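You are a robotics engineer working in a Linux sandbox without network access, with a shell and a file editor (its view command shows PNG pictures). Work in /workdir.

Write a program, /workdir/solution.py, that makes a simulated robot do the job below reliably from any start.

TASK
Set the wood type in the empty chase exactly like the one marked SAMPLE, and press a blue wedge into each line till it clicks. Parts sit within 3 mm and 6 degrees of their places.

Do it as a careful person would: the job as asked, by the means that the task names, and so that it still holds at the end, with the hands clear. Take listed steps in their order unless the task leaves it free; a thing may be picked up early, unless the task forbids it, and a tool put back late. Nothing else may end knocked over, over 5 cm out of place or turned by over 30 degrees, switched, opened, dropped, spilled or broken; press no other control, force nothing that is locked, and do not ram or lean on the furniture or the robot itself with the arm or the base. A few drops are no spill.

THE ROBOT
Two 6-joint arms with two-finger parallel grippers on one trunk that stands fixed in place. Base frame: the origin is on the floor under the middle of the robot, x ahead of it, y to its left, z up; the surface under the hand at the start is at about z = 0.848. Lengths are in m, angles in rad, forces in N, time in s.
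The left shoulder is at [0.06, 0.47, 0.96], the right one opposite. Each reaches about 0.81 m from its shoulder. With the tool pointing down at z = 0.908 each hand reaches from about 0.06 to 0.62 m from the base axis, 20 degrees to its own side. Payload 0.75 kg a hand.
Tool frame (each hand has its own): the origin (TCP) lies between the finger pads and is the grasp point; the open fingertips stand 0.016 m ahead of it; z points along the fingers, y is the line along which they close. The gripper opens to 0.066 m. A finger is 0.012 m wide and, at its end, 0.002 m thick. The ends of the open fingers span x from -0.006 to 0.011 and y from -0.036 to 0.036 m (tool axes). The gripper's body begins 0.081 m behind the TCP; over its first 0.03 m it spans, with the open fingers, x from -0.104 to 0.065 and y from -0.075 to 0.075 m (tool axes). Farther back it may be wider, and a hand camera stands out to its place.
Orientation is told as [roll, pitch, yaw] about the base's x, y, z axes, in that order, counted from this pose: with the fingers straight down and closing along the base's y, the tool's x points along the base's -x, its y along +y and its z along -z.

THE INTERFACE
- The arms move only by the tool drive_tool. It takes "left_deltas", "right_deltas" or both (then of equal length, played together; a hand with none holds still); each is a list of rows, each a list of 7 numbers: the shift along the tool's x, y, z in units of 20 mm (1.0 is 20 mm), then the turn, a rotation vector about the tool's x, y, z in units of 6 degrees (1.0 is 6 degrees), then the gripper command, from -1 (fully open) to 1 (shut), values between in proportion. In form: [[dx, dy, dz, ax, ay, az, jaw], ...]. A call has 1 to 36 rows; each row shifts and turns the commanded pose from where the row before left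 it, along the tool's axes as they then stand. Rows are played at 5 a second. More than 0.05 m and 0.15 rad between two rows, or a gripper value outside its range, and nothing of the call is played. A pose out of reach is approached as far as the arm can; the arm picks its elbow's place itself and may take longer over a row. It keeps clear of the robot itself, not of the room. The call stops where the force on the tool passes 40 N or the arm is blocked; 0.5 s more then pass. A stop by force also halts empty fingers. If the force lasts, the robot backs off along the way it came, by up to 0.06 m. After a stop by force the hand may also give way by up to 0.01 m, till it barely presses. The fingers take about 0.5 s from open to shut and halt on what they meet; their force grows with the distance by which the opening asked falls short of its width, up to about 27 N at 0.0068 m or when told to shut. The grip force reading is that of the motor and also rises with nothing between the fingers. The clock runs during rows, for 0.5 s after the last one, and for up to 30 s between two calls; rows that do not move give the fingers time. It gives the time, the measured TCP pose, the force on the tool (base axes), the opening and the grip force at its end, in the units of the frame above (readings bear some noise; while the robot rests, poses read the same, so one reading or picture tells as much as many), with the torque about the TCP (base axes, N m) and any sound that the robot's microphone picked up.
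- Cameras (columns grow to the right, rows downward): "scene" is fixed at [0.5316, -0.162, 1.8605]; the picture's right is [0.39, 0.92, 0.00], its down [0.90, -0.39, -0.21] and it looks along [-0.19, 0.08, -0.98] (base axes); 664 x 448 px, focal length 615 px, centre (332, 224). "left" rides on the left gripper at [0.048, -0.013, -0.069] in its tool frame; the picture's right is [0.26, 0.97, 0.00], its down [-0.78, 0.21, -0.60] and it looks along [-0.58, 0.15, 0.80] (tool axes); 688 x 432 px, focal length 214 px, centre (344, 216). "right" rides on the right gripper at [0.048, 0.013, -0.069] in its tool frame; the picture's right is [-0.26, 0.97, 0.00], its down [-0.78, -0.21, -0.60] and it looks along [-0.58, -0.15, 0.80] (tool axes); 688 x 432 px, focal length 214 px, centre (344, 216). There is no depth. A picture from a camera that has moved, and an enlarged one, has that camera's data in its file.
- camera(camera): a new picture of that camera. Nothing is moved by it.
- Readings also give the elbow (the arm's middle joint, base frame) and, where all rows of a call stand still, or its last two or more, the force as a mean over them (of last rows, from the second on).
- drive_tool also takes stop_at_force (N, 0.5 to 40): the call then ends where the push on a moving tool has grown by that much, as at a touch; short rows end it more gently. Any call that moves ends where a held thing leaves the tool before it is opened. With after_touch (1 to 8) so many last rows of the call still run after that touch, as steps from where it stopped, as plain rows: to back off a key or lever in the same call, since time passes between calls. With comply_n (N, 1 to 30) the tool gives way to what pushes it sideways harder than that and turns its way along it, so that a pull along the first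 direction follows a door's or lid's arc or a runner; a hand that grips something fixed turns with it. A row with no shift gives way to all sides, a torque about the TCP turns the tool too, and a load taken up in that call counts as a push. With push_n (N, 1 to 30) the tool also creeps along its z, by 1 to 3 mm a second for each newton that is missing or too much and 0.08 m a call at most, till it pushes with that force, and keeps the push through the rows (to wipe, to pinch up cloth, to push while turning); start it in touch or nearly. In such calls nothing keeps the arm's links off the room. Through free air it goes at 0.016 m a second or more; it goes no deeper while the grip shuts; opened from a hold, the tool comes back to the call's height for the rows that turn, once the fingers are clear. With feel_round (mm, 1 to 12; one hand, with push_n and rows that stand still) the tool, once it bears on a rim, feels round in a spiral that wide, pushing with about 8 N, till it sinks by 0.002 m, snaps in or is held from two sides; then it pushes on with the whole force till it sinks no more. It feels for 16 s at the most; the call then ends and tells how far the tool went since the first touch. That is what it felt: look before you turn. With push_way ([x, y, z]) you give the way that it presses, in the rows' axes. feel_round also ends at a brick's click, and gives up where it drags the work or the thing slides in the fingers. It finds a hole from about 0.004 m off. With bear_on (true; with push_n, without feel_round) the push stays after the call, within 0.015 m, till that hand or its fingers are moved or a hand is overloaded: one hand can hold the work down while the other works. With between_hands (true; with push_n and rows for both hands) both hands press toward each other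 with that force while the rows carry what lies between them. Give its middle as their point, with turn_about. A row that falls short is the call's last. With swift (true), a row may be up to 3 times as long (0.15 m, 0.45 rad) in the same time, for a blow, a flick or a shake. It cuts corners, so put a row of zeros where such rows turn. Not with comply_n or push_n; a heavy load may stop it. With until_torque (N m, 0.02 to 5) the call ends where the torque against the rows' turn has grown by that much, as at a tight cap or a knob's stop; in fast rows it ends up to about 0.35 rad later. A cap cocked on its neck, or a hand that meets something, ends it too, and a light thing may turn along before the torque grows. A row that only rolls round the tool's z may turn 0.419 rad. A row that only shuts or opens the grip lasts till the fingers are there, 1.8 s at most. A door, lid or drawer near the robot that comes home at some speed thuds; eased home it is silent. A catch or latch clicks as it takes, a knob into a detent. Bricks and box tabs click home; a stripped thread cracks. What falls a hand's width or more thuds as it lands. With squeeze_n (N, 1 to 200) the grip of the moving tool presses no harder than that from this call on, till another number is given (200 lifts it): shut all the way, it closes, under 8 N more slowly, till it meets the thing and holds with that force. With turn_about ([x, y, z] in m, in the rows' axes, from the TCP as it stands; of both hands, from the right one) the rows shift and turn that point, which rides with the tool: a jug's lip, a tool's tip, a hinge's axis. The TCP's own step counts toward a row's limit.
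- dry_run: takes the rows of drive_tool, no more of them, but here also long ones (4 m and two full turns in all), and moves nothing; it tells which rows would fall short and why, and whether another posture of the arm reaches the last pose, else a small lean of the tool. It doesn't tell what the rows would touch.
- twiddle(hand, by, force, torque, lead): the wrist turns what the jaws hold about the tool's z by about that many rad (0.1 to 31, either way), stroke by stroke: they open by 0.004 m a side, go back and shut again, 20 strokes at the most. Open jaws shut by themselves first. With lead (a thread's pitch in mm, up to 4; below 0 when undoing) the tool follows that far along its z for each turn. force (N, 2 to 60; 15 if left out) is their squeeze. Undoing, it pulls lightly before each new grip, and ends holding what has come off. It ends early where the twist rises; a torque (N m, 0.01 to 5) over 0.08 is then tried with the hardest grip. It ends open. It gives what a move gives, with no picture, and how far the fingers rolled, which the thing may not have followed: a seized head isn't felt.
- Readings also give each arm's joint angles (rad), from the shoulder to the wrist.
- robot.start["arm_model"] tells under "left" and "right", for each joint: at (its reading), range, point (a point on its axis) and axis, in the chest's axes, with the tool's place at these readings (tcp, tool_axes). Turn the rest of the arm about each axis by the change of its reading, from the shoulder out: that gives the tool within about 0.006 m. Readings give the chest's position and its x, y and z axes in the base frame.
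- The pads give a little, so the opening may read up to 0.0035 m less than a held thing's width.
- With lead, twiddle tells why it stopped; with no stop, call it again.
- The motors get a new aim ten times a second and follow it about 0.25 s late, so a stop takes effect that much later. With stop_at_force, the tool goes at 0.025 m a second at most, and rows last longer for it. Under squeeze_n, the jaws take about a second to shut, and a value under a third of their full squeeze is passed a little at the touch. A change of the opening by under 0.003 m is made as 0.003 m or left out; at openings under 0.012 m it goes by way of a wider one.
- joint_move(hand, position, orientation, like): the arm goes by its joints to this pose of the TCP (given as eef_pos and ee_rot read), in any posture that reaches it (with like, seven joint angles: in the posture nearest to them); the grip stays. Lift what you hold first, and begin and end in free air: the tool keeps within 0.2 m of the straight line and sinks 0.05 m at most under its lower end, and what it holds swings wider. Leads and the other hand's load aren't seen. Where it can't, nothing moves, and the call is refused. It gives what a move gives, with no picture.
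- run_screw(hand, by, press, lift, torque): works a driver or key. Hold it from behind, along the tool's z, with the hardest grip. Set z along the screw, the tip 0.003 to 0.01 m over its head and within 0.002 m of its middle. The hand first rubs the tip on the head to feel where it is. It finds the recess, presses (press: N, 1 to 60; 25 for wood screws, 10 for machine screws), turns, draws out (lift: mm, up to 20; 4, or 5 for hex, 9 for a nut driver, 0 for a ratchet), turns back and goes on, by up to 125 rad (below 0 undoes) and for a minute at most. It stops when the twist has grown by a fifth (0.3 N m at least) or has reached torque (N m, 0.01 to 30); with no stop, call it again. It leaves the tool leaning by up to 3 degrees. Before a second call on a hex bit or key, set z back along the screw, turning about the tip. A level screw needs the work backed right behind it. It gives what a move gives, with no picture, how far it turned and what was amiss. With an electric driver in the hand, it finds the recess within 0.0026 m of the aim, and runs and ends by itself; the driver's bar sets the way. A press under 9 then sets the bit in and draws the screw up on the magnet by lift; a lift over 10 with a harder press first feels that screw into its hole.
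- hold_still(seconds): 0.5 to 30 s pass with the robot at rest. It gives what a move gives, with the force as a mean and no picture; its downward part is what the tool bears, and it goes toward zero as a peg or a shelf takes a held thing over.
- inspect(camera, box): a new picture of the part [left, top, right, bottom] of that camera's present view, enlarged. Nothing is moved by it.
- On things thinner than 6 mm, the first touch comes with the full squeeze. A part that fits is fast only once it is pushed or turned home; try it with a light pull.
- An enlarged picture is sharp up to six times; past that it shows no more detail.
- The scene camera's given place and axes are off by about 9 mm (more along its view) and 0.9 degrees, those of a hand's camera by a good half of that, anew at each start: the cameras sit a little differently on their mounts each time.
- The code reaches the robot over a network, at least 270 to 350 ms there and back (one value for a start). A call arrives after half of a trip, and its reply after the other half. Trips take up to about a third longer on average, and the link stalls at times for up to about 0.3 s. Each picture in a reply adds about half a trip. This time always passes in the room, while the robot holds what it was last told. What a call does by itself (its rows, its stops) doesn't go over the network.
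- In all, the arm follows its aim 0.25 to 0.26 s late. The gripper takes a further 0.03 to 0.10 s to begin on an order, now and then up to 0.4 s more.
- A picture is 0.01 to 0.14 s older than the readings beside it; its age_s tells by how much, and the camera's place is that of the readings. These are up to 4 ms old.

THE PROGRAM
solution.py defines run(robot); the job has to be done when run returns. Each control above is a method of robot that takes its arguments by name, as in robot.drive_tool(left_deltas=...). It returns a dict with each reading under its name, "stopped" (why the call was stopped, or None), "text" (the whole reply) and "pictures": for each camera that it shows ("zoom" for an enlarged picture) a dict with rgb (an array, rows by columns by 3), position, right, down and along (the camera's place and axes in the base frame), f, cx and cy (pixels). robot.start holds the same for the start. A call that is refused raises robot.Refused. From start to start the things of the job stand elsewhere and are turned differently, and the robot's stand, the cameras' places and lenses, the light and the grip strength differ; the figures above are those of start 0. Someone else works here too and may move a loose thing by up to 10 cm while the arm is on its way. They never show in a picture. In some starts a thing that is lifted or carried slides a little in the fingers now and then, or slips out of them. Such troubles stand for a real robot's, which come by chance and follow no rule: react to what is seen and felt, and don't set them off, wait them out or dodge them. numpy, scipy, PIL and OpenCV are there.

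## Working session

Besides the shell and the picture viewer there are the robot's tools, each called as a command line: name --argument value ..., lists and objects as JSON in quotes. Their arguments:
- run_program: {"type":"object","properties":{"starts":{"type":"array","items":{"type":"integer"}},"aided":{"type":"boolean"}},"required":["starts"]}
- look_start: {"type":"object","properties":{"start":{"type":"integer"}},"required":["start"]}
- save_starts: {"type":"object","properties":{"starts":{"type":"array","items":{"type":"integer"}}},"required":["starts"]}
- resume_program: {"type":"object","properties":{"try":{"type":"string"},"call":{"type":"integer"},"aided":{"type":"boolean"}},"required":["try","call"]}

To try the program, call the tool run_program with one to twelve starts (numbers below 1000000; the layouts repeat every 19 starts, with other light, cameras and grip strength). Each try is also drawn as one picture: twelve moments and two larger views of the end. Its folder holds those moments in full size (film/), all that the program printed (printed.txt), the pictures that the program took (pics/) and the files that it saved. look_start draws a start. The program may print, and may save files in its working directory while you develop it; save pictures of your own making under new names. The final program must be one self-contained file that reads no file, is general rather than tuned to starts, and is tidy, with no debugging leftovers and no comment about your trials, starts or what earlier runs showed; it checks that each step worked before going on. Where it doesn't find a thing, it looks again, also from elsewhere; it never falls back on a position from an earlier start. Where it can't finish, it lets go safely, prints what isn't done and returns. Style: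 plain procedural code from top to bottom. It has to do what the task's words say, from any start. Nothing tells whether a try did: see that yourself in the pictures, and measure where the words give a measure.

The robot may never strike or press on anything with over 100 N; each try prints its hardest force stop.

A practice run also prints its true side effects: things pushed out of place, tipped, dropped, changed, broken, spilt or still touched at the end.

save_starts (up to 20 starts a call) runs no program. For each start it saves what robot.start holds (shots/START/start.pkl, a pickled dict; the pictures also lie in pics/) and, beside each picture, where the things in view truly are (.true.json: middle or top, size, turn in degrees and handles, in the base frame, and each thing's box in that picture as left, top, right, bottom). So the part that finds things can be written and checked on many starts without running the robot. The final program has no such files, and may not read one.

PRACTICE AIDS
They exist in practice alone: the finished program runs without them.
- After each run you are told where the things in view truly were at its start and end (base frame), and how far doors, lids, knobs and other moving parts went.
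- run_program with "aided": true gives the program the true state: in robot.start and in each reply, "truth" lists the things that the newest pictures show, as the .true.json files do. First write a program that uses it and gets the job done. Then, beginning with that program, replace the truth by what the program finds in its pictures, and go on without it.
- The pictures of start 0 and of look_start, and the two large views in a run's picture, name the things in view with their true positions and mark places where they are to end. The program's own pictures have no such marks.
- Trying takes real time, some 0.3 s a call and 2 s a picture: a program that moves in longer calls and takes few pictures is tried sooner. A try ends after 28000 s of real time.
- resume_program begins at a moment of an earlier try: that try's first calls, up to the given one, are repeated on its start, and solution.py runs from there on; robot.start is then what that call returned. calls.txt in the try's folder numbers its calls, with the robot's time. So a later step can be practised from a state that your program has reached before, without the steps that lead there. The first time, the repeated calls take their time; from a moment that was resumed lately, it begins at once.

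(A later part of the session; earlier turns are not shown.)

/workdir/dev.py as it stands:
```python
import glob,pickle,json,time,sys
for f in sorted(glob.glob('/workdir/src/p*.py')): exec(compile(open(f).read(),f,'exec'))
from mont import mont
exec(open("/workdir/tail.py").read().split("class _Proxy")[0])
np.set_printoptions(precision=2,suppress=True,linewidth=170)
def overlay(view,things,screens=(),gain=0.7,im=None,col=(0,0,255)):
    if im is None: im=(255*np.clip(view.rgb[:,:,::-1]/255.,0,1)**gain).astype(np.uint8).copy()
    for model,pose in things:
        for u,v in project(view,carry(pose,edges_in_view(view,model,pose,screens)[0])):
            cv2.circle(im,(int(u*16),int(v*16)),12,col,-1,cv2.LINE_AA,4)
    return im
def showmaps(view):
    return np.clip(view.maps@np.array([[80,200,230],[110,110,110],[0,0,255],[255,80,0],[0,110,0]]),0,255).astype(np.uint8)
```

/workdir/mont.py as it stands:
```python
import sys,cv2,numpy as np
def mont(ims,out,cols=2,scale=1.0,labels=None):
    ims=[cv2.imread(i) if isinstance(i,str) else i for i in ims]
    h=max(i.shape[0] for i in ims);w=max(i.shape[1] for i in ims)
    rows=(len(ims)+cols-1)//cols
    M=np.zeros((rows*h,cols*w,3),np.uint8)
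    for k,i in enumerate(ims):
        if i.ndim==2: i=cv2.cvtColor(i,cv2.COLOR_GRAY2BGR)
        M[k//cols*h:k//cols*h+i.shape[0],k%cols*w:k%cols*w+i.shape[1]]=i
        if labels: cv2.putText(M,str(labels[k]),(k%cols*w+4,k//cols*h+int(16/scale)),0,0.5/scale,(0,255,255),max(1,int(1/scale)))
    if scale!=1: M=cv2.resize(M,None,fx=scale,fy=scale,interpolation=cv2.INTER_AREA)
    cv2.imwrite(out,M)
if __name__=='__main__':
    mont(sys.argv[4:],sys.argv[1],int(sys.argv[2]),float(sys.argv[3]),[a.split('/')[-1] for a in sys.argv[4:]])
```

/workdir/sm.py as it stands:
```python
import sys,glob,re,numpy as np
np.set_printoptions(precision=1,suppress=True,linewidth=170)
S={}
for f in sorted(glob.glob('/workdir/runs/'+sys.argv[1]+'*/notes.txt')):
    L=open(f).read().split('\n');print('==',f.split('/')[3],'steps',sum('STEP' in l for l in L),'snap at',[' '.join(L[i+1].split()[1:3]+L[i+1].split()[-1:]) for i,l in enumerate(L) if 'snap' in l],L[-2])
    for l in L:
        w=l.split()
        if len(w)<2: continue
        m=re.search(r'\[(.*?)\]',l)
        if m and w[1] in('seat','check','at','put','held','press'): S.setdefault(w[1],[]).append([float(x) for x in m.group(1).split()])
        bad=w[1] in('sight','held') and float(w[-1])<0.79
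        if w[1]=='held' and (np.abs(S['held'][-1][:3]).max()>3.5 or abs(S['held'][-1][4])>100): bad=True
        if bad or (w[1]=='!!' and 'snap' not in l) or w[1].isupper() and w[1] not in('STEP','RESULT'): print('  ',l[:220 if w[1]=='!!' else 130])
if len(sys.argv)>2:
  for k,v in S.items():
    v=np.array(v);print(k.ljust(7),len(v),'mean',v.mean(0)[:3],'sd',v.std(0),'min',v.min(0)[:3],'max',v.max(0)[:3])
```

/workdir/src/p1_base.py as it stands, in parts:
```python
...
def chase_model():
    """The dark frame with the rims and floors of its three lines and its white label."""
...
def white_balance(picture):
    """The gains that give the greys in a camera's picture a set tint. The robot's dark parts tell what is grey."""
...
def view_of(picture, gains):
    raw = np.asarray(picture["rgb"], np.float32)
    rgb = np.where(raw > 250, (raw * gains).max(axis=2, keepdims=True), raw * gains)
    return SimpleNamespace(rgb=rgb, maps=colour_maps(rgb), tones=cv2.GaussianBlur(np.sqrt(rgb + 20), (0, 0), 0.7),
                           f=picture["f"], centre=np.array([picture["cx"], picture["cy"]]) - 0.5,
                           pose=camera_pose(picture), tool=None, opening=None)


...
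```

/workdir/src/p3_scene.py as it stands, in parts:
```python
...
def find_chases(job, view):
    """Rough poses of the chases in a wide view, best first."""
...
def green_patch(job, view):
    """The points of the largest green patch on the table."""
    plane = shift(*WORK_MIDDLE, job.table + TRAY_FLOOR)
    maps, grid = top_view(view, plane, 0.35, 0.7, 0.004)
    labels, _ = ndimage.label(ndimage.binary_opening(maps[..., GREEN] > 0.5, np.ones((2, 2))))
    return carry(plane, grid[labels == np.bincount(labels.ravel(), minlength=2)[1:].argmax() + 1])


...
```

View /workdir/v/f.png

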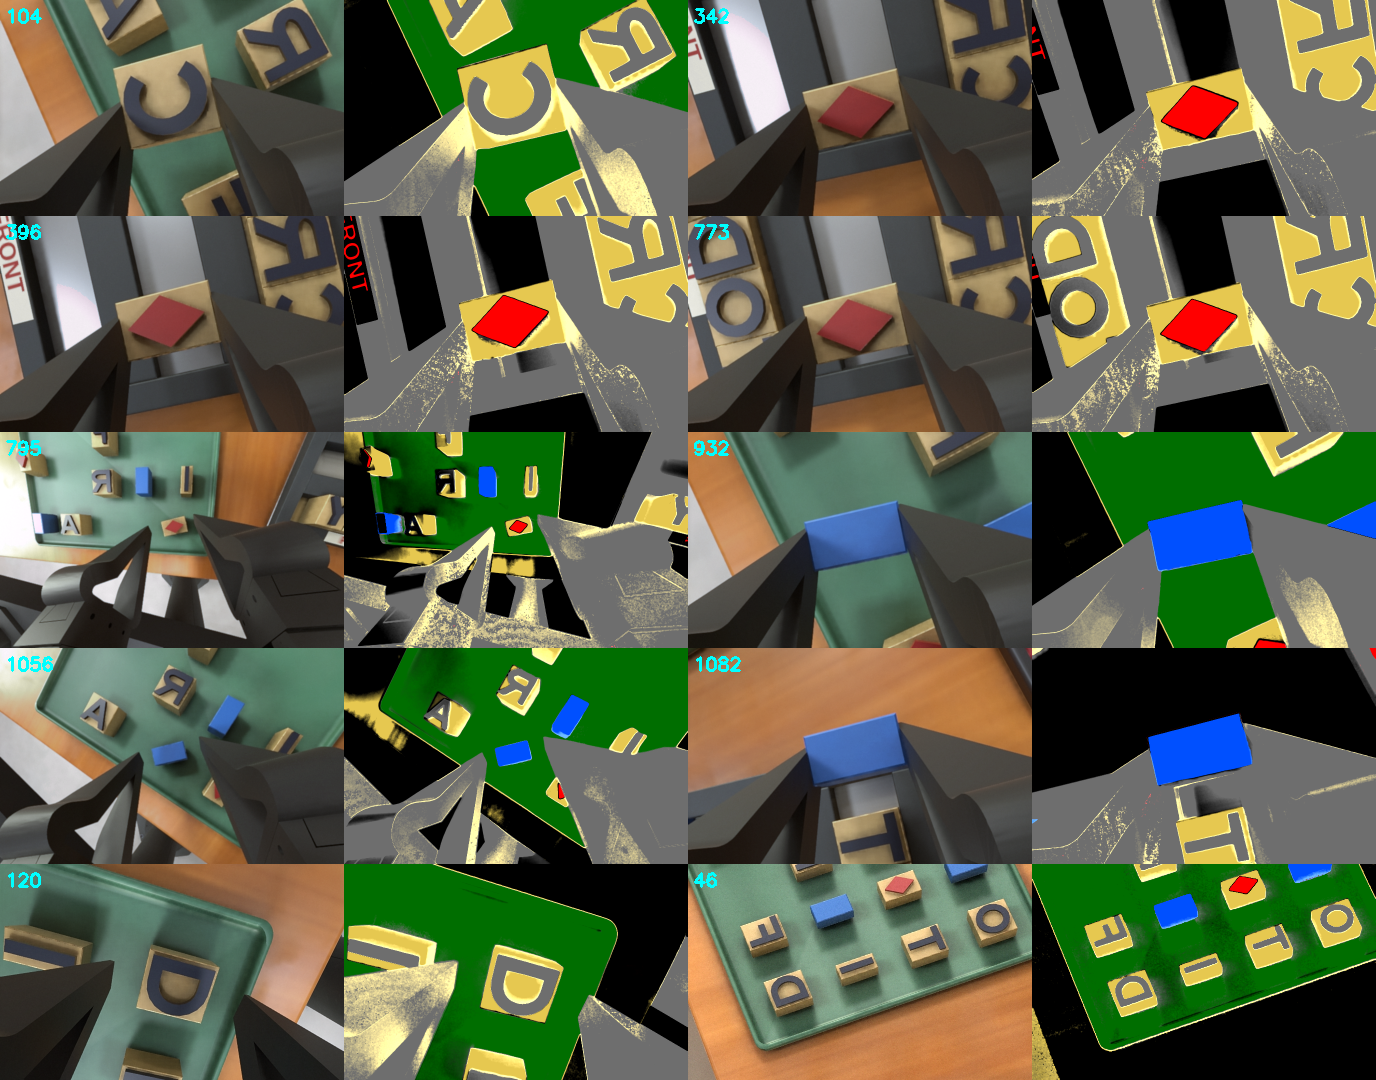

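```bash
cd /workdir && head -c 700 shots/1000/pics/000_scene.true.json; echo; cat > t48.py <<'EOF'
exec(open('/workdir/dev.py').read())
CH=chase_model();R=[]
for d in sorted(glob.glob('shots/1???')):
    st=pickle.load(open(d+'/start.pkl','rb'));p=st['pictures']['scene'];v=view_of(p,white_balance(p))
    tr=json.load(open(d+'/pics/000_scene.true.json'));tr=tr if isinstance(tr,list) else tr.get('things',tr)
    ch=[t for t in tr if 'chase' in t['name']][0]
    def crop(t): l,a,r,b=map(int,t['box']);return v.rgb[a:b,l:r].reshape(-1,3)
    bl=[crop(t) for t in tr if 'letter' in t['name']]
    con=[np.percentile(b.max(1),15)/np.percentile(b.max(1),90) for b in bl if len(b)]
    sat=[np.percentile((b[:,0]-b[:,2])/b.max(1),90) for b in bl if len(b)]
    job=SimpleNamespace(table=0.85,frame=CH)
    cs=find_chases(job,v);m=np.array(ch.get('middle'))
    R.append((int(d[6:]),len(cs),min([np.linalg.norm(c[:2,3]-m[:2]) for c in cs]+[9]),len(green_patch(job,v)),np.percentile(con,80),np.percentile(sat,25),np.percentile(crop(ch).min(1),85)/np.median([np.percentile(b.max(1),90) for b in bl if len(b)]),np.median([np.percentile(b.max(1),90) for b in bl if len(b)])))
R=np.array(R)
for k,n in enumerate('nch err green contrast sat glare bright'.split(),1):
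    o=np.argsort(R[:,k]);print(n,[(int(R[i,0]),round(float(R[i,k]),2)) for i in np.r_[o[:4],o[50],o[-4:]]])
EOF
python3 t48.py
```

```text
{"time_s": 0.0, "things": [{"name": "empty type chase", "centre": [0.426, -0.096, 0.859], "size": [0.18, 0.163, 0.016], "yaw": -100.0, "tilt": 0, "foot_top_z": [0.851, 0.867], "box": [287, 217, 371, 308]}, {"name": "letter c block", "centre": [0.536, 0.171, 0.867], "size": [0.027, 0.03, 0.023], "yaw": -94.0, "tilt": 0, "foot_top_z": [0.855, 0.878], "box": [368, 136, 382, 150]}, {"name": "letter r block", "centre": [0.424, 0.178, 0.867], "size": [0.029, 0.03, 0.023], "yaw": -94.0, "tilt": 0, "foot_top_z": [0.855, 0.878], "box": [318, 134, 332, 149]}, {"name": "letter a block", "centre": [0.543, 0.279, 0.867], "size": [0.031, 0.03, 0.023], "yaw": -94.0, "tilt": 0, "foot_top_z": [0.855, 0.878],Traceback (most recent call last):
  File "/workdir/t48.py", line 13, in <module>
    R.append((int(d[6:]),len(cs),min([np.linalg.norm(c[:2,3]-m[:2]) for c in cs]+[9]),len(green_patch(job,v)),np.percentile(con,80),np.percentile(sat,25),np.percentile(crop(ch).min(1),85)/np.median([np.percentile(b.max(1),90) for b in bl if len(b)]),np.median([np.percentile(b.max(1),90) for b in bl if len(b)])))
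                                                             ~^^^^
IndexError: too many indices for array: array is 0-dimensional, but 1 were indexed
```

```bash
cd /workdir && sed -i "s/ch.get('middle')/ch['centre']/" t48.py; OMP_NUM_THREADS=1 python3 t48.py
```

```text
nch [(1024, 2.0), (1018, 2.0), (1083, 2.0), (1079, 2.0), (1040, 4.0), (1096, 4.0), (1097, 4.0), (1098, 4.0), (1099, 4.0)]
err [(1032, 0.0), (1084, 0.0), (1061, 0.0), (1088, 0.0), (1027, 0.02), (1060, 0.03), (1044, 0.03), (1099, 0.03), (1035, 0.04)]
green [(1080, 2229.0), (1093, 2290.0), (1069, 2347.0), (1074, 2351.0), (1036, 2855.0), (1015, 3123.0), (1095, 3148.0), (1046, 3149.0), (1029, 3257.0)]
contrast [(1035, 0.25), (1084, 0.26), (1043, 0.26), (1008, 0.26), (1038, 0.37), (1058, 0.42), (1090, 0.43), (1098, 0.44), (1073, 0.46)]
sat [(1029, 0.34), (1054, 0.35), (1073, 0.37), (1090, 0.37), (1022, 0.41), (1018, nan), (1009, nan), (1008, nan), (1001, nan)]
glare [(1060, 0.35), (1018, 0.35), (1045, 0.37), (1054, 0.39), (1049, 0.5), (1008, 0.76), (1088, 0.79), (1007, 0.84), (1051, 0.88)]
bright [(1090, 128.74), (1099, 136.65), (1014, 143.08), (1029, 148.05), (1083, 184.25), (1035, 230.39), (1036, 236.59), (1046, 242.59), (1068, 271.62)]/workdir/t48.py:10: RuntimeWarning: invalid value encountered in divide
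  sat=[np.percentile((b[:,0]-b[:,2])/b.max(1),90) for b in bl if len(b)]
```

run_program --starts '[306,1026,1089,1011,1046,1068,1051,1090,1073,1035,1058,1029]'

```text
start 306: the program ran to its end; ended at 1774 s after 962 calls; force stops 0; side effects: none; picture: runs/038_start306/film.png
truly, at the start (base frame, m): empty type chase middle [0.491, -0.139, 0.851], turned -96.0 degrees; letter c block middle [0.555, 0.191, 0.859], turned -83.0 degrees; letter r block middle [0.444, 0.177, 0.859], turned -83.0 degrees; letter a block middle [0.541, 0.298, 0.859], turned -83.0 degrees; letter f block middle [0.499, 0.184, 0.859], turned -83.0 degrees; letter t block middle [0.43, 0.284, 0.859], turned -83.0 degrees; diamond ornament block middle [0.506, 0.13, 0.859], turned -83.0 degrees; letter f block middle [0.395, 0.116, 0.859], turned -83.0 degrees; letter a block middle [0.548, 0.245, 0.859], turned -83.0 degrees; letter i block middle [0.458, 0.07, 0.859], turned -83.0 degrees; letter r block middle [0.486, 0.291, 0.859], turned -83.0 degrees; diamond ornament block middle [0.437, 0.23, 0.859], turned -83.0 degrees; letter t block middle [0.513, 0.077, 0.859], turned -83.0 degrees; letter o block middle [0.569, 0.084, 0.859], turned -83.0 degrees; letter d block middle [0.402, 0.062, 0.859], turned -83.0 degrees; letter a block middle [0.381, 0.223, 0.859], turned -83.0 degrees
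truly, at the end (base frame, m): empty type chase middle [0.49, -0.139, 0.851], turned -96.0 degrees; letter c block middle [0.535, -0.206, 0.86], turned -96.0 degrees; letter r block middle [0.492, -0.114, 0.86], turned -96.0 degrees; letter a block middle [0.488, -0.157, 0.86], turned -96.0 degrees; letter f block middle [0.485, -0.184, 0.86], turned -96.0 degrees; letter t block middle [0.546, -0.098, 0.86], turned -96.0 degrees; diamond ornament block middle [0.495, -0.091, 0.86], turned -96.0 degrees; letter f block middle [0.544, -0.122, 0.86], turned -96.0 degrees; letter a block middle [0.541, -0.149, 0.86], turned -96.0 degrees; letter i block middle [0.49, -0.135, 0.86], turned -96.0 degrees; letter r block middle [0.538, -0.179, 0.86], turned -96.0 degrees; diamond ornament block middle [0.483, -0.205, 0.86], turned -96.0 degrees; letter t block middle [0.431, -0.197, 0.86], turned -96.0 degrees; letter o block middle [0.435, -0.171, 0.86], turned -96.0 degrees; letter d block middle [0.437, -0.144, 0.86], turned -96.0 degrees; letter a block middle [0.44, -0.116, 0.86], turned -96.0 degrees
Line 1 is set and locked.
Line 2 is set and locked.
Line 3 is set and locked.

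start 1026: the program ran to its end; ended at 1231 s after 708 calls; force stops 0; side effects: none; picture: runs/038_start1026/film.png
truly, at the start (base frame, m): empty type chase middle [0.404, -0.206, 0.858], turned -94.0 degrees; letter c block middle [0.507, 0.086, 0.865], turned -99.0 degrees; letter r block middle [0.396, 0.103, 0.865], turned -99.0 degrees; letter a block middle [0.524, 0.193, 0.865], turned -99.0 degrees; letter f block middle [0.452, 0.095, 0.865], turned -99.0 degrees; letter t block middle [0.413, 0.21, 0.865], turned -99.0 degrees; diamond ornament block middle [0.444, 0.042, 0.865], turned -99.0 degrees; letter f block middle [0.333, 0.059, 0.865], turned -99.0 degrees; letter a block middle [0.515, 0.14, 0.865], turned -99.0 degrees; letter i block middle [0.38, -0.003, 0.865], turned -99.0 degrees; letter r block middle [0.468, 0.202, 0.865], turned -99.0 degrees; diamond ornament block middle [0.405, 0.157, 0.865], turned -99.0 degrees; letter t block middle [0.435, -0.012, 0.865], turned -99.0 degrees; letter o block middle [0.491, -0.02, 0.865], turned -99.0 degrees; letter d block middle [0.325, 0.005, 0.865], turned -99.0 degrees; letter a block middle [0.349, 0.165, 0.865], turned -99.0 degrees
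truly, at the end (base frame, m): empty type chase middle [0.403, -0.206, 0.858], turned -95.0 degrees; letter c block middle [0.449, -0.272, 0.866], turned -95.0 degrees; letter r block middle [0.452, -0.244, 0.866], turned -95.0 degrees; letter a block middle [0.454, -0.214, 0.866], turned -95.0 degrees; letter f block middle [0.399, -0.251, 0.866], turned -95.0 degrees; letter t block middle [0.346, -0.265, 0.866], turned -95.0 degrees; diamond ornament block middle [0.397, -0.272, 0.866], turned -95.0 degrees; letter f block middle [0.457, -0.187, 0.866], turned -95.0 degrees; letter a block middle [0.352, -0.184, 0.866], turned -95.0 degrees; letter i block middle [0.402, -0.202, 0.866], turned -95.0 degrees; letter r block middle [0.404, -0.181, 0.866], turned -95.0 degrees; diamond ornament block middle [0.407, -0.157, 0.866], turned -95.0 degrees; letter t block middle [0.458, -0.164, 0.866], turned -95.0 degrees; letter o block middle [0.347, -0.239, 0.866], turned -95.0 degrees; letter d block middle [0.35, -0.212, 0.866], turned -95.0 degrees; letter a block middle [0.401, -0.224, 0.866], turned -95.0 degrees
Line 1 is set and locked.
Line 2 is set and locked.
Line 3 is set and locked.

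start 1089: the program ran to its end; ended at 1195 s after 680 calls; force stops 0; side effects: none; picture: runs/038_start1089/film.png
truly, at the start (base frame, m): empty type chase middle [0.355, -0.112, 0.855], turned -95.0 degrees; letter c block middle [0.472, 0.171, 0.862], turned -91.0 degrees; letter r block middle [0.36, 0.172, 0.862], turned -91.0 degrees; letter a block middle [0.473, 0.279, 0.862], turned -91.0 degrees; letter f block middle [0.416, 0.172, 0.862], turned -91.0 degrees; letter t block middle [0.361, 0.28, 0.862], turned -91.0 degrees; diamond ornament block middle [0.416, 0.118, 0.862], turned -91.0 degrees; letter f block middle [0.304, 0.119, 0.862], turned -91.0 degrees; letter a block middle [0.473, 0.225, 0.862], turned -91.0 degrees; letter i block middle [0.359, 0.064, 0.862], turned -91.0 degrees; letter r block middle [0.417, 0.28, 0.862], turned -91.0 degrees; diamond ornament block middle [0.361, 0.226, 0.862], turned -91.0 degrees; letter t block middle [0.415, 0.064, 0.862], turned -91.0 degrees; letter o block middle [0.471, 0.063, 0.862], turned -91.0 degrees; letter d block middle [0.303, 0.065, 0.862], turned -91.0 degrees; letter a block middle [0.305, 0.227, 0.862], turned -91.0 degrees
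truly, at the end (base frame, m): empty type chase middle [0.354, -0.113, 0.855], turned -95.0 degrees; letter c block middle [0.401, -0.18, 0.863], turned -95.0 degrees; letter r block middle [0.357, -0.088, 0.863], turned -95.0 degrees; letter a block middle [0.304, -0.091, 0.863], turned -95.0 degrees; letter f block middle [0.35, -0.158, 0.863], turned -95.0 degrees; letter t block middle [0.297, -0.172, 0.863], turned -95.0 degrees; diamond ornament block middle [0.359, -0.064, 0.863], turned -95.0 degrees; letter f block middle [0.408, -0.095, 0.863], turned -95.0 degrees; letter a block middle [0.353, -0.131, 0.863], turned -95.0 degrees; letter i block middle [0.355, -0.109, 0.863], turned -95.0 degrees; letter r block middle [0.403, -0.152, 0.863], turned -95.0 degrees; diamond ornament block middle [0.349, -0.179, 0.863], turned -95.0 degrees; letter t block middle [0.41, -0.071, 0.863], turned -95.0 degrees; letter o block middle [0.299, -0.146, 0.863], turned -95.0 degrees; letter d block middle [0.302, -0.119, 0.863], turned -95.0 degrees; letter a block middle [0.406, -0.122, 0.863], turned -95.0 degrees
Setback: a thing is not where it was last seen
Line 1 is set and locked.
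Line 2 is set and locked.
Line 3 is set and locked.

start 1011: the program ran to its end; ended at 1367 s after 772 calls; force stops 0; side effects: none; picture: runs/038_start1011/film.png
truly, at the start (base frame, m): empty type chase middle [0.391, -0.113, 0.859], turned -90.0 degrees; letter c block middle [0.494, 0.151, 0.866], turned -92.0 degrees; letter r block middle [0.382, 0.155, 0.866], turned -92.0 degrees; letter a block middle [0.497, 0.259, 0.866], turned -92.0 degrees; letter f block middle [0.438, 0.153, 0.866], turned -92.0 degrees; letter t block middle [0.385, 0.263, 0.866], turned -92.0 degrees; diamond ornament block middle [0.436, 0.099, 0.866], turned -92.0 degrees; letter f block middle [0.324, 0.103, 0.866], turned -92.0 degrees; letter a block middle [0.496, 0.205, 0.866], turned -92.0 degrees; letter i block middle [0.378, 0.047, 0.866], turned -92.0 degrees; letter r block middle [0.441, 0.261, 0.866], turned -92.0 degrees; diamond ornament block middle [0.384, 0.209, 0.866], turned -92.0 degrees; letter t block middle [0.434, 0.045, 0.866], turned -92.0 degrees; letter o block middle [0.49, 0.043, 0.866], turned -92.0 degrees; letter d block middle [0.322, 0.049, 0.866], turned -92.0 degrees; letter a block middle [0.328, 0.211, 0.866], turned -92.0 degrees
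truly, at the end (base frame, m): empty type chase middle [0.391, -0.114, 0.859], turned -90.0 degrees; letter c block middle [0.442, -0.176, 0.867], turned -90.0 degrees; letter r block middle [0.443, -0.148, 0.867], turned -90.0 degrees; letter a block middle [0.391, -0.132, 0.867], turned -90.0 degrees; letter f block middle [0.391, -0.159, 0.867], turned -90.0 degrees; letter t block middle [0.338, -0.177, 0.867], turned -90.0 degrees; diamond ornament block middle [0.391, -0.065, 0.867], turned -90.0 degrees; letter f block middle [0.443, -0.091, 0.867], turned -91.0 degrees; letter a block middle [0.339, -0.095, 0.867], turned -90.0 degrees; letter i block middle [0.391, -0.11, 0.867], turned -90.0 degrees; letter r block middle [0.391, -0.089, 0.867], turned -90.0 degrees; diamond ornament block middle [0.39, -0.18, 0.867], turned -90.0 degrees; letter t block middle [0.443, -0.068, 0.867], turned -91.0 degrees; letter o block middle [0.339, -0.151, 0.867], turned -90.0 degrees; letter d block middle [0.339, -0.124, 0.867], turned -90.0 degrees; letter a block middle [0.443, -0.118, 0.867], turned -90.0 degrees
Setback: a thing is not where it was last seen
Line 1 is set and locked.
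Line 2 is set and locked.
Line 3 is set and locked.

start 1046: the program ran to its end; ended at 1258 s after 610 calls; force stops 0; side effects: none; picture: runs/038_start1046/film.png
truly, at the start (base frame, m): empty type chase middle [0.41, -0.261, 0.856], turned 167.0 degrees; letter c block middle [0.491, 0.025, 0.864], turned -88.0 degrees; letter r block middle [0.38, 0.022, 0.864], turned -88.0 degrees; letter a block middle [0.489, 0.133, 0.864], turned -88.0 degrees; letter f block middle [0.436, 0.023, 0.864], turned -88.0 degrees; letter t block middle [0.377, 0.13, 0.864], turned -88.0 degrees; diamond ornament block middle [0.437, -0.031, 0.864], turned -88.0 degrees; letter f block middle [0.325, -0.034, 0.864], turned -88.0 degrees; letter a block middle [0.49, 0.079, 0.864], turned -88.0 degrees; letter i block middle [0.382, -0.086, 0.864], turned -88.0 degrees; letter r block middle [0.433, 0.131, 0.864], turned -88.0 degrees; diamond ornament block middle [0.378, 0.076, 0.864], turned -88.0 degrees; letter t block middle [0.438, -0.085, 0.864], turned -88.0 degrees; letter o block middle [0.494, -0.083, 0.864], turned -88.0 degrees; letter d block middle [0.327, -0.088, 0.864], turned -88.0 degrees; letter a block middle [0.322, 0.074, 0.864], turned -88.0 degrees
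truly, at the end (base frame, m): empty type chase middle [0.41, -0.262, 0.856], turned 167.0 degrees; letter c block middle [0.338, -0.299, 0.865], turned 167.0 degrees; letter r block middle [0.365, -0.305, 0.865], turned 167.0 degrees; letter a block middle [0.392, -0.258, 0.865], turned 167.0 degrees; letter f block middle [0.366, -0.252, 0.865], turned 167.0 degrees; letter t block middle [0.359, -0.197, 0.865], turned 167.0 degrees; diamond ornament block middle [0.345, -0.247, 0.865], turned 167.0 degrees; letter f block middle [0.421, -0.317, 0.865], turned 167.0 degrees; letter a block middle [0.439, -0.215, 0.865], turned 167.0 degrees; letter i block middle [0.414, -0.262, 0.865], turned 167.0 degrees; letter r block middle [0.434, -0.267, 0.865], turned 167.0 degrees; diamond ornament block middle [0.458, -0.273, 0.865], turned 168.0 degrees; letter t block middle [0.444, -0.322, 0.865], turned 167.0 degrees; letter o block middle [0.385, -0.203, 0.865], turned 167.0 degrees; letter d block middle [0.411, -0.209, 0.865], turned 167.0 degrees; letter a block middle [0.394, -0.312, 0.865], turned 167.0 degrees
Line 1 is set and locked.
Line 2 is set and locked.
Line 3 is set and locked.

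start 1068: the program ran to its end; ended at 1198 s after 720 calls; force stops 0; side effects: none; picture: runs/038_start1068/film.png
truly, at the start (base frame, m): empty type chase middle [0.391, -0.113, 0.848], turned -90.0 degrees; letter c block middle [0.494, 0.151, 0.856], turned -92.0 degrees; letter r block middle [0.382, 0.155, 0.856], turned -92.0 degrees; letter a block middle [0.497, 0.259, 0.856], turned -92.0 degrees; letter f block middle [0.438, 0.153, 0.856], turned -92.0 degrees; letter t block middle [0.385, 0.263, 0.856], turned -92.0 degrees; diamond ornament block middle [0.436, 0.099, 0.856], turned -92.0 degrees; letter f block middle [0.324, 0.103, 0.856], turned -92.0 degrees; letter a block middle [0.496, 0.205, 0.856], turned -92.0 degrees; letter i block middle [0.378, 0.047, 0.856], turned -92.0 degrees; letter r block middle [0.441, 0.261, 0.856], turned -92.0 degrees; diamond ornament block middle [0.384, 0.209, 0.856], turned -92.0 degrees; letter t block middle [0.434, 0.045, 0.856], turned -92.0 degrees; letter o block middle [0.49, 0.043, 0.856], turned -92.0 degrees; letter d block middle [0.322, 0.049, 0.856], turned -92.0 degrees; letter a block middle [0.328, 0.211, 0.856], turned -92.0 degrees
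truly, at the end (base frame, m): empty type chase middle [0.392, -0.115, 0.848], turned -90.0 degrees; letter c block middle [0.443, -0.177, 0.857], turned -90.0 degrees; letter r block middle [0.392, -0.09, 0.857], turned -90.0 degrees; letter a block middle [0.392, -0.133, 0.857], turned -90.0 degrees; letter f block middle [0.392, -0.16, 0.857], turned -90.0 degrees; letter t block middle [0.34, -0.178, 0.857], turned -90.0 degrees; diamond ornament block middle [0.391, -0.066, 0.857], turned -90.0 degrees; letter f block middle [0.444, -0.092, 0.857], turned -90.0 degrees; letter a block middle [0.443, -0.119, 0.857], turned -90.0 degrees; letter i block middle [0.391, -0.111, 0.857], turned -90.0 degrees; letter r block middle [0.443, -0.149, 0.857], turned -90.0 degrees; diamond ornament block middle [0.391, -0.181, 0.857], turned -90.0 degrees; letter t block middle [0.444, -0.068, 0.857], turned -90.0 degrees; letter o block middle [0.34, -0.152, 0.857], turned -90.0 degrees; letter d block middle [0.34, -0.125, 0.857], turned -90.0 degrees; letter a block middle [0.34, -0.097, 0.857], turned -90.0 degrees
Line 1 is set and locked.
Line 2 is set and locked.
Line 3 is set and locked.

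start 1051: the program ran to its end; ended at 1360 s after 790 calls; force stops 0; side effects: none; picture: runs/038_start1051/film.png
truly, at the start (base frame, m): empty type chase middle [0.355, -0.112, 0.868], turned -95.0 degrees; letter c block middle [0.472, 0.171, 0.876], turned -91.0 degrees; letter r block middle [0.36, 0.172, 0.876], turned -91.0 degrees; letter a block middle [0.473, 0.279, 0.876], turned -91.0 degrees; letter f block middle [0.416, 0.172, 0.876], turned -91.0 degrees; letter t block middle [0.361, 0.28, 0.876], turned -91.0 degrees; diamond ornament block middle [0.416, 0.118, 0.876], turned -91.0 degrees; letter f block middle [0.304, 0.119, 0.876], turned -91.0 degrees; letter a block middle [0.473, 0.225, 0.876], turned -91.0 degrees; letter i block middle [0.359, 0.064, 0.876], turned -91.0 degrees; letter r block middle [0.417, 0.28, 0.876], turned -91.0 degrees; diamond ornament block middle [0.361, 0.226, 0.876], turned -91.0 degrees; letter t block middle [0.415, 0.064, 0.876], turned -91.0 degrees; letter o block middle [0.471, 0.063, 0.876], turned -91.0 degrees; letter d block middle [0.303, 0.065, 0.876], turned -91.0 degrees; letter a block middle [0.305, 0.227, 0.876], turned -91.0 degrees
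truly, at the end (base frame, m): empty type chase middle [0.357, -0.113, 0.868], turned -95.0 degrees; letter c block middle [0.403, -0.179, 0.877], turned -95.0 degrees; letter r block middle [0.359, -0.088, 0.877], turned -95.0 degrees; letter a block middle [0.306, -0.091, 0.877], turned -95.0 degrees; letter f block middle [0.353, -0.158, 0.877], turned -95.0 degrees; letter t block middle [0.299, -0.172, 0.877], turned -95.0 degrees; diamond ornament block middle [0.361, -0.064, 0.877], turned -95.0 degrees; letter f block middle [0.41, -0.095, 0.877], turned -95.0 degrees; letter a block middle [0.355, -0.131, 0.877], turned -95.0 degrees; letter i block middle [0.357, -0.109, 0.877], turned -95.0 degrees; letter r block middle [0.405, -0.151, 0.877], turned -95.0 degrees; diamond ornament block middle [0.351, -0.179, 0.877], turned -95.0 degrees; letter t block middle [0.412, -0.071, 0.877], turned -95.0 degrees; letter o block middle [0.301, -0.146, 0.877], turned -95.0 degrees; letter d block middle [0.304, -0.119, 0.877], turned -95.0 degrees; letter a block middle [0.408, -0.121, 0.877], turned -95.0 degrees
Setback: a thing is not where it was last seen
Setback: a wedge did not click
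Line 1 is set and locked.
Line 2 is set and locked.
Line 3 is set and locked.

start 1090: the program ran to its end; ended at 1250 s after 769 calls; force stops 0; side effects: none; picture: runs/038_start1090/film.png
truly, at the start (base frame, m): empty type chase middle [0.401, -0.188, 0.857], turned -93.0 degrees; letter c block middle [0.505, 0.115, 0.864], turned -88.0 degrees; letter r block middle [0.393, 0.112, 0.864], turned -88.0 degrees; letter a block middle [0.501, 0.223, 0.864], turned -88.0 degrees; letter f block middle [0.449, 0.113, 0.864], turned -88.0 degrees; letter t block middle [0.389, 0.22, 0.864], turned -88.0 degrees; diamond ornament block middle [0.45, 0.059, 0.864], turned -88.0 degrees; letter f block middle [0.338, 0.056, 0.864], turned -88.0 degrees; letter a block middle [0.503, 0.169, 0.864], turned -88.0 degrees; letter i block middle [0.396, 0.004, 0.864], turned -88.0 degrees; letter r block middle [0.445, 0.221, 0.864], turned -88.0 degrees; diamond ornament block middle [0.391, 0.166, 0.864], turned -88.0 degrees; letter t block middle [0.452, 0.005, 0.864], turned -88.0 degrees; letter o block middle [0.508, 0.007, 0.864], turned -88.0 degrees; letter d block middle [0.34, 0.002, 0.864], turned -88.0 degrees; letter a block middle [0.335, 0.164, 0.864], turned -88.0 degrees
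truly, at the end (base frame, m): empty type chase middle [0.4, -0.188, 0.857], turned -93.0 degrees; letter c block middle [0.448, -0.253, 0.865], turned -93.0 degrees; letter r block middle [0.45, -0.226, 0.865], turned -93.0 degrees; letter a block middle [0.399, -0.207, 0.865], turned -93.0 degrees; letter f block middle [0.398, -0.234, 0.865], turned -93.0 degrees; letter t block middle [0.344, -0.249, 0.865], turned -93.0 degrees; diamond ornament block middle [0.403, -0.14, 0.865], turned -93.0 degrees; letter f block middle [0.453, -0.169, 0.865], turned -93.0 degrees; letter a block middle [0.349, -0.168, 0.865], turned -93.0 degrees; letter i block middle [0.4, -0.185, 0.865], turned -93.0 degrees; letter r block middle [0.401, -0.164, 0.865], turned -93.0 degrees; diamond ornament block middle [0.397, -0.255, 0.865], turned -93.0 degrees; letter t block middle [0.454, -0.145, 0.865], turned -94.0 degrees; letter o block middle [0.346, -0.223, 0.865], turned -93.0 degrees; letter d block middle [0.347, -0.196, 0.865], turned -93.0 degrees; letter a block middle [0.452, -0.196, 0.865], turned -93.0 degrees
Setback: a thing is not where it was last seen
Line 1 is set and locked.
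Line 2 is set and locked.
Line 3 is set and locked.

start 1073: the program ran to its end; ended at 1676 s after 936 calls; force stops 0; side effects: none; picture: runs/038_start1073/film.png
truly, at the start (base frame, m): empty type chase middle [0.455, -0.119, 0.866], turned -103.0 degrees; letter c block middle [0.554, 0.174, 0.874], turned -93.0 degrees; letter r block middle [0.442, 0.18, 0.874], turned -93.0 degrees; letter a block middle [0.559, 0.282, 0.874], turned -93.0 degrees; letter f block middle [0.498, 0.177, 0.874], turned -93.0 degrees; letter t block middle [0.447, 0.288, 0.874], turned -93.0 degrees; diamond ornament block middle [0.495, 0.123, 0.874], turned -93.0 degrees; letter f block middle [0.383, 0.129, 0.874], turned -93.0 degrees; letter a block middle [0.556, 0.228, 0.874], turned -93.0 degrees; letter i block middle [0.436, 0.072, 0.874], turned -93.0 degrees; letter r block middle [0.503, 0.285, 0.874], turned -93.0 degrees; diamond ornament block middle [0.444, 0.234, 0.874], turned -93.0 degrees; letter t block middle [0.492, 0.069, 0.874], turned -93.0 degrees; letter o block middle [0.548, 0.066, 0.874], turned -93.0 degrees; letter d block middle [0.38, 0.075, 0.874], turned -93.0 degrees; letter a block middle [0.389, 0.237, 0.874], turned -93.0 degrees
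truly, at the end (base frame, m): empty type chase middle [0.456, -0.119, 0.866], turned -103.0 degrees; letter c block middle [0.492, -0.191, 0.875], turned -103.0 degrees; letter r block middle [0.461, -0.095, 0.875], turned -103.0 degrees; letter a block middle [0.451, -0.137, 0.875], turned -103.0 degrees; letter f block middle [0.446, -0.163, 0.875], turned -103.0 degrees; letter t block middle [0.517, -0.086, 0.875], turned -103.0 degrees; diamond ornament block middle [0.466, -0.071, 0.875], turned -103.0 degrees; letter f block middle [0.511, -0.109, 0.875], turned -103.0 degrees; letter a block middle [0.409, -0.09, 0.875], turned -103.0 degrees; letter i block middle [0.456, -0.115, 0.875], turned -103.0 degrees; letter r block middle [0.498, -0.164, 0.875], turned -103.0 degrees; diamond ornament block middle [0.441, -0.184, 0.875], turned -103.0 degrees; letter t block middle [0.391, -0.169, 0.875], turned -103.0 degrees; letter o block middle [0.396, -0.144, 0.875], turned -103.0 degrees; letter d block middle [0.403, -0.118, 0.875], turned -103.0 degrees; letter a block middle [0.505, -0.135, 0.875], turned -103.0 degrees
Line 1 is set and locked.
Line 2 is set and locked.
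Line 3 is set and locked.

start 1035: the program ran to its end; ended at 1645 s after 885 calls; force stops 0; side effects: none; picture: runs/038_start1035/film.png
truly, at the start (base frame, m): empty type chase middle [0.455, -0.119, 0.861], turned -103.0 degrees; letter c block middle [0.554, 0.174, 0.869], turned -93.0 degrees; letter r block middle [0.442, 0.18, 0.869], turned -93.0 degrees; letter a block middle [0.559, 0.282, 0.869], turned -93.0 degrees; letter f block middle [0.498, 0.177, 0.869], turned -93.0 degrees; letter t block middle [0.447, 0.288, 0.869], turned -93.0 degrees; diamond ornament block middle [0.495, 0.123, 0.869], turned -93.0 degrees; letter f block middle [0.383, 0.129, 0.869], turned -93.0 degrees; letter a block middle [0.556, 0.228, 0.869], turned -93.0 degrees; letter i block middle [0.436, 0.072, 0.869], turned -93.0 degrees; letter r block middle [0.503, 0.285, 0.869], turned -93.0 degrees; diamond ornament block middle [0.444, 0.234, 0.869], turned -93.0 degrees; letter t block middle [0.492, 0.069, 0.869], turned -93.0 degrees; letter o block middle [0.548, 0.066, 0.869], turned -93.0 degrees; letter d block middle [0.38, 0.075, 0.869], turned -93.0 degrees; letter a block middle [0.389, 0.237, 0.869], turned -93.0 degrees
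truly, at the end (base frame, m): empty type chase middle [0.455, -0.122, 0.861], turned -103.0 degrees; letter c block middle [0.492, -0.194, 0.87], turned -103.0 degrees; letter r block middle [0.461, -0.097, 0.87], turned -103.0 degrees; letter a block middle [0.505, -0.137, 0.87], turned -103.0 degrees; letter f block middle [0.445, -0.165, 0.87], turned -103.0 degrees; letter t block middle [0.516, -0.088, 0.87], turned -103.0 degrees; diamond ornament block middle [0.466, -0.074, 0.87], turned -103.0 degrees; letter f block middle [0.511, -0.111, 0.87], turned -103.0 degrees; letter a block middle [0.451, -0.139, 0.87], turned -103.0 degrees; letter i block middle [0.456, -0.118, 0.87], turned -103.0 degrees; letter r block middle [0.498, -0.167, 0.87], turned -103.0 degrees; diamond ornament block middle [0.44, -0.186, 0.87], turned -103.0 degrees; letter t block middle [0.39, -0.172, 0.87], turned -103.0 degrees; letter o block middle [0.396, -0.146, 0.87], turned -103.0 degrees; letter d block middle [0.402, -0.12, 0.87], turned -103.0 degrees; letter a block middle [0.408, -0.092, 0.87], turned -103.0 degrees
Line 1 is set and locked.
Line 2 is set and locked.
Line 3 is set and locked.

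start 1058: the program ran to its end; ended at 1242 s after 688 calls; force stops 0; side effects: none; picture: runs/038_start1058/film.png
truly, at the start (base frame, m): empty type chase middle [0.386, -0.207, 0.862], turned -102.0 degrees; letter c block middle [0.47, 0.066, 0.87], turned -94.0 degrees; letter r block middle [0.358, 0.075, 0.87], turned -94.0 degrees; letter a block middle [0.478, 0.174, 0.87], turned -94.0 degrees; letter f block middle [0.414, 0.07, 0.87], turned -94.0 degrees; letter t block middle [0.366, 0.182, 0.87], turned -94.0 degrees; diamond ornament block middle [0.41, 0.017, 0.87], turned -94.0 degrees; letter f block middle [0.298, 0.025, 0.87], turned -94.0 degrees; letter a block middle [0.474, 0.12, 0.87], turned -94.0 degrees; letter i block middle [0.35, -0.033, 0.87], turned -94.0 degrees; letter r block middle [0.422, 0.178, 0.87], turned -94.0 degrees; diamond ornament block middle [0.362, 0.128, 0.87], turned -94.0 degrees; letter t block middle [0.406, -0.037, 0.87], turned -94.0 degrees; letter o block middle [0.461, -0.042, 0.87], turned -94.0 degrees; letter d block middle [0.294, -0.029, 0.87], turned -94.0 degrees; letter a block middle [0.306, 0.133, 0.87], turned -94.0 degrees
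truly, at the end (base frame, m): empty type chase middle [0.387, -0.206, 0.862], turned -102.0 degrees; letter c block middle [0.425, -0.278, 0.871], turned -102.0 degrees; letter r block middle [0.431, -0.251, 0.871], turned -102.0 degrees; letter a block middle [0.34, -0.178, 0.871], turned -102.0 degrees; letter f block middle [0.377, -0.25, 0.871], turned -102.0 degrees; letter t block middle [0.323, -0.257, 0.871], turned -102.0 degrees; diamond ornament block middle [0.373, -0.271, 0.871], turned -102.0 degrees; letter f block middle [0.443, -0.195, 0.871], turned -102.0 degrees; letter a block middle [0.383, -0.224, 0.871], turned -102.0 degrees; letter i block middle [0.388, -0.203, 0.871], turned -102.0 degrees; letter r block middle [0.393, -0.182, 0.871], turned -102.0 degrees; diamond ornament block middle [0.398, -0.159, 0.871], turned -102.0 degrees; letter t block middle [0.448, -0.172, 0.871], turned -102.0 degrees; letter o block middle [0.328, -0.232, 0.871], turned -102.0 degrees; letter d block middle [0.334, -0.206, 0.871], turned -102.0 degrees; letter a block middle [0.437, -0.221, 0.871], turned -102.0 degrees
Setback: a thing is not where it was last seen
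Line 1 is set and locked.
Line 2 is set and locked.
Line 3 is set and locked.

start 1029: the program ran to its end; ended at 1685 s after 891 calls; force stops 0; side effects: none; picture: runs/038_start1029/film.png
truly, at the start (base frame, m): empty type chase middle [0.421, -0.158, 0.858], turned -84.0 degrees; letter c block middle [0.585, 0.127, 0.865], turned -97.0 degrees; letter r block middle [0.474, 0.14, 0.865], turned -97.0 degrees; letter a block middle [0.598, 0.234, 0.865], turned -97.0 degrees; letter f block middle [0.53, 0.134, 0.865], turned -97.0 degrees; letter t block middle [0.487, 0.248, 0.865], turned -97.0 degrees; diamond ornament block middle [0.523, 0.08, 0.865], turned -97.0 degrees; letter f block middle [0.412, 0.093, 0.865], turned -97.0 degrees; letter a block middle [0.592, 0.181, 0.865], turned -97.0 degrees; letter i block middle [0.461, 0.033, 0.865], turned -97.0 degrees; letter r block middle [0.542, 0.241, 0.865], turned -97.0 degrees; diamond ornament block middle [0.48, 0.194, 0.865], turned -97.0 degrees; letter t block middle [0.517, 0.026, 0.865], turned -97.0 degrees; letter o block middle [0.572, 0.02, 0.865], turned -97.0 degrees; letter d block middle [0.406, 0.04, 0.865], turned -97.0 degrees; letter a block middle [0.425, 0.201, 0.865], turned -97.0 degrees
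truly, at the end (base frame, m): empty type chase middle [0.419, -0.159, 0.858], turned -84.0 degrees; letter c block middle [0.477, -0.216, 0.866], turned -84.0 degrees; letter r block middle [0.417, -0.134, 0.866], turned -84.0 degrees; letter a block middle [0.366, -0.146, 0.866], turned -84.0 degrees; letter f block middle [0.424, -0.204, 0.866], turned -84.0 degrees; letter t block middle [0.466, -0.108, 0.866], turned -84.0 degrees; diamond ornament block middle [0.415, -0.11, 0.866], turned -84.0 degrees; letter f block middle [0.469, -0.131, 0.866], turned -84.0 degrees; letter a block middle [0.421, -0.177, 0.866], turned -84.0 degrees; letter i block middle [0.419, -0.155, 0.866], turned -84.0 degrees; letter r block middle [0.474, -0.188, 0.866], turned -84.0 degrees; diamond ornament block middle [0.425, -0.225, 0.866], turned -84.0 degrees; letter t block middle [0.373, -0.227, 0.866], turned -84.0 degrees; letter o block middle [0.371, -0.201, 0.866], turned -84.0 degrees; letter d block middle [0.368, -0.174, 0.866], turned -84.0 degrees; letter a block middle [0.471, -0.158, 0.866], turned -84.0 degrees
Line 1 is set and locked.
Line 2 is set and locked.
Line 3 is set and locked.
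```

```bash
cd /workdir && cp -r src src_v9; python3 sm.py 038 x | cut -c1-150; grep -n -B16 "did not click" runs/038_start1051/notes.txt | cut -c1-140;  grep -n -A18 "did not click" runs/038_start1051/notes.txt | grep press | cut -c1-140
```

```text
== 038_start1011 steps 30 snap at ['press 6 19.00)', 'press 4 12.10)', 'press 8 20.90)'] #772 cpu 108.63
   #622 sight right 16.00 blur 2.22 [0.0 0.0 0.0 0.0 0.0 0.0] 0.24
   #622 SETBACK a thing is not where it was last seen
   #735 held left 16.00 [-2.1 0.4 3.9 0.5 55.5 -2.4] 0.93
   #771 DONE
== 038_start1026 steps 28 snap at ['press 4 9.70)', 'press 4 11.70)', 'press 8 18.60)'] #708 cpu 97.85
   #707 DONE
== 038_start1029 steps 36 snap at ['press 12 30.00)', 'press 4 12.30)', 'press 6 14.30)'] #891 cpu 116.36
   #890 DONE
== 038_start1035 steps 36 snap at ['press 8 15.30)', 'press 2 9.40)', 'press 2 5.70)'] #885 cpu 112.58
   #181 sight left 30.78 blur 2.15 [-0.8 0.5 0.1 -0.2 -2.2 -18.8] 0.32
   #884 DONE
== 038_start1046 steps 22 snap at ['press 12 23.10)', 'press 4 10.70)', 'press 8 18.10)'] #610 cpu 80.95
   #609 DONE
== 038_start1051 steps 30 snap at ['press 0 13.20)', 'press 8 24.40)', 'press 6 15.80)'] #790 cpu 99.53
   #326 sight right 22.93 blur 2.16 [0.0 0.0 0.0 0.0 0.0 0.0] 0.25
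   #326 SETBACK a thing is not where it was last seen
   #666 SETBACK a wedge did not click
   #693 held left 16.00 [-3.9 0.3 4.1 1.6 -132.9 -6.8] 0.94
   #700 AGAIN
   #702 AGAIN
   #704 AGAIN
   #704 RETRY
   #708 held left 16.00 [2.4 0.4 -3.7 -0.9 19.2 1.3] 0.85
   #747 held left 16.00 [-3.2 0.3 4.2 0.9 -122.8 -3.4] 0.94
   #753 AGAIN
   #755 AGAIN
   #757 AGAIN
   #757 RETRY
   #789 DONE
== 038_start1058 steps 27 snap at ['press 8 14.80)', 'press 2 8.90)', 'press 8 18.80)'] #688 cpu 98.44
   #249 sight right 31.07 blur 4.03 [16.4 39.5 2.2 31.4 2.8 -24.6] 0.37
   #249 SETBACK a thing is not where it was last seen
   #687 DONE
== 038_start1068 steps 27 snap at ['press 6 16.70)', 'press 2 8.20)', 'press 6 15.70)'] #720 cpu 99.46
   #604 held right 16.00 [-1.0 0.0 0.9 0.7 -103.0 -2.6] 0.99
   #719 DONE
== 038_start1073 steps 37 snap at ['press 8 13.00)', 'press 8 22.10)', 'press 2 12.30)'] #936 cpu 119.05
   #74 held left 26.64 [-2.1 0.3 4.6 1.5 19.3 -3.7] 0.96
   #935 DONE
== 038_start1089 steps 27 snap at ['press 8 15.50)', 'press 2 7.60)', 'press 4 18.00)'] #680 cpu 91.84
   #385 sight left 28.78 blur 2.16 [0.0 0.0 0.0 0.0 0.0 0.0] 0.19
   #385 SETBACK a thing is not where it was last seen
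   #487 held right 28.19 [-3.6 -0.2 3.8 -0.3 29.2 1.9] 0.95
   #679 DONE
== 038_start1090 steps 31 snap at ['press 4 10.20)', 'press 10 22.40)', 'press 12 23.30)'] #769 cpu 107.90
   #325 sight right 31.03 blur 2.13 [0.0 0.0 0.0 0.0 0.0 0.0] 0.22
   #325 SETBACK a thing is not where it was last seen
   #768 DONE
== 038_start306 steps 39 snap at ['press 8 21.10)', 'press 6 14.50)', 'press 2 8.50)'] #962 cpu 126.96
   #961 DONE
at      365 mean [ 0.3  0.  -0.2] sd [0.7 0.7 0.9 2.7 2.9 2.8] min [-2.1 -1.8 -2.4] max [1.8 1.6 2.7]
held    732 mean [-0.5  0.   0.5] sd [ 0.9  0.3  1.   1.1 22.6  3. ] min [-3.9 -0.9 -3.7] max [2.4 0.7 4.6]
put     393 mean [0.1 0.7 0.1] sd [0.8 0.8 2.  3.3 3.7 2.8] min [-1.8 -1.6 -6.5] max [2.9 2.8 5.4]
seat    482 mean [2.9 0.3 1.3] sd [4.2 0.5 1.9 3.9 5.  3.3] min [-2.2 -2.7 -2.9] max [11.   2.4 10.9]
check   3554 mean [ 0.1 -0.1  0. ] sd [0.6 0.3 0.  0.  0.  0. ] min [-2.5 -0.8  0. ] max [1.3 0.8 0. ]
press   149 mean [0.3 0.5 1.1] sd [0.7 0.8 0.9] min [-1.3 -1.9 -0.9] max [2.1 2.2 3.7]
563-#650 check [-1.2 -0.8 -0.0 0.0 0.0 0.0] 0.14 28.88 0.99
564-#650 check [-1.2 -0.8 0.0 0.0 0.0 0.0] 0.05 18.71 0.97
565-#650 check [0.6 -0.8 0.0 0.0 0.0 0.0] 0.07 23.96 0.98
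566-#650 check [1.2 0.0 0.0 0.0 0.0 0.0] 0.06 28.08 0.98
567-#650 check [0.6 0.8 0.0 0.0 0.0 0.0] 0.08 26.11 0.96
568-#650 check [-0.6 0.0 0.0 0.0 0.0 0.0] 0.07 30.86 0.98
569-#650 check [-0.6 0.0 -0.0 0.0 0.0 0.0] 0.01 24.77 0.98
570-#651 survey 2 missing 0
571-#654 sight right 179.10 blur 4.17 [-1.0 5.4 -2.8 32.1 8.9 2.9] 0.98
572-#659 press 0 [-1.0 1.8 3.4] (2.40 3.00 8.70)
573-#660 press 2 [-0.7 2.1 3.0] (3.50 6.60 12.60)
574-#661 press 4 [-0.6 1.1 3.0] (-4.40 -3.90 13.20)
575-#662 press 6 [-0.6 1.2 3.0] (-7.90 -11.20 13.10)
576-#663 press 8 [-0.5 1.2 3.0] (-0.60 2.00 19.60)
577-#664 press 10 [-0.6 0.7 2.9] (-2.40 -1.70 19.80)
578-#665 press 12 [-0.4 1.0 2.8] (8.60 15.20 33.80)
579:#666 SETBACK a wedge did not click
```

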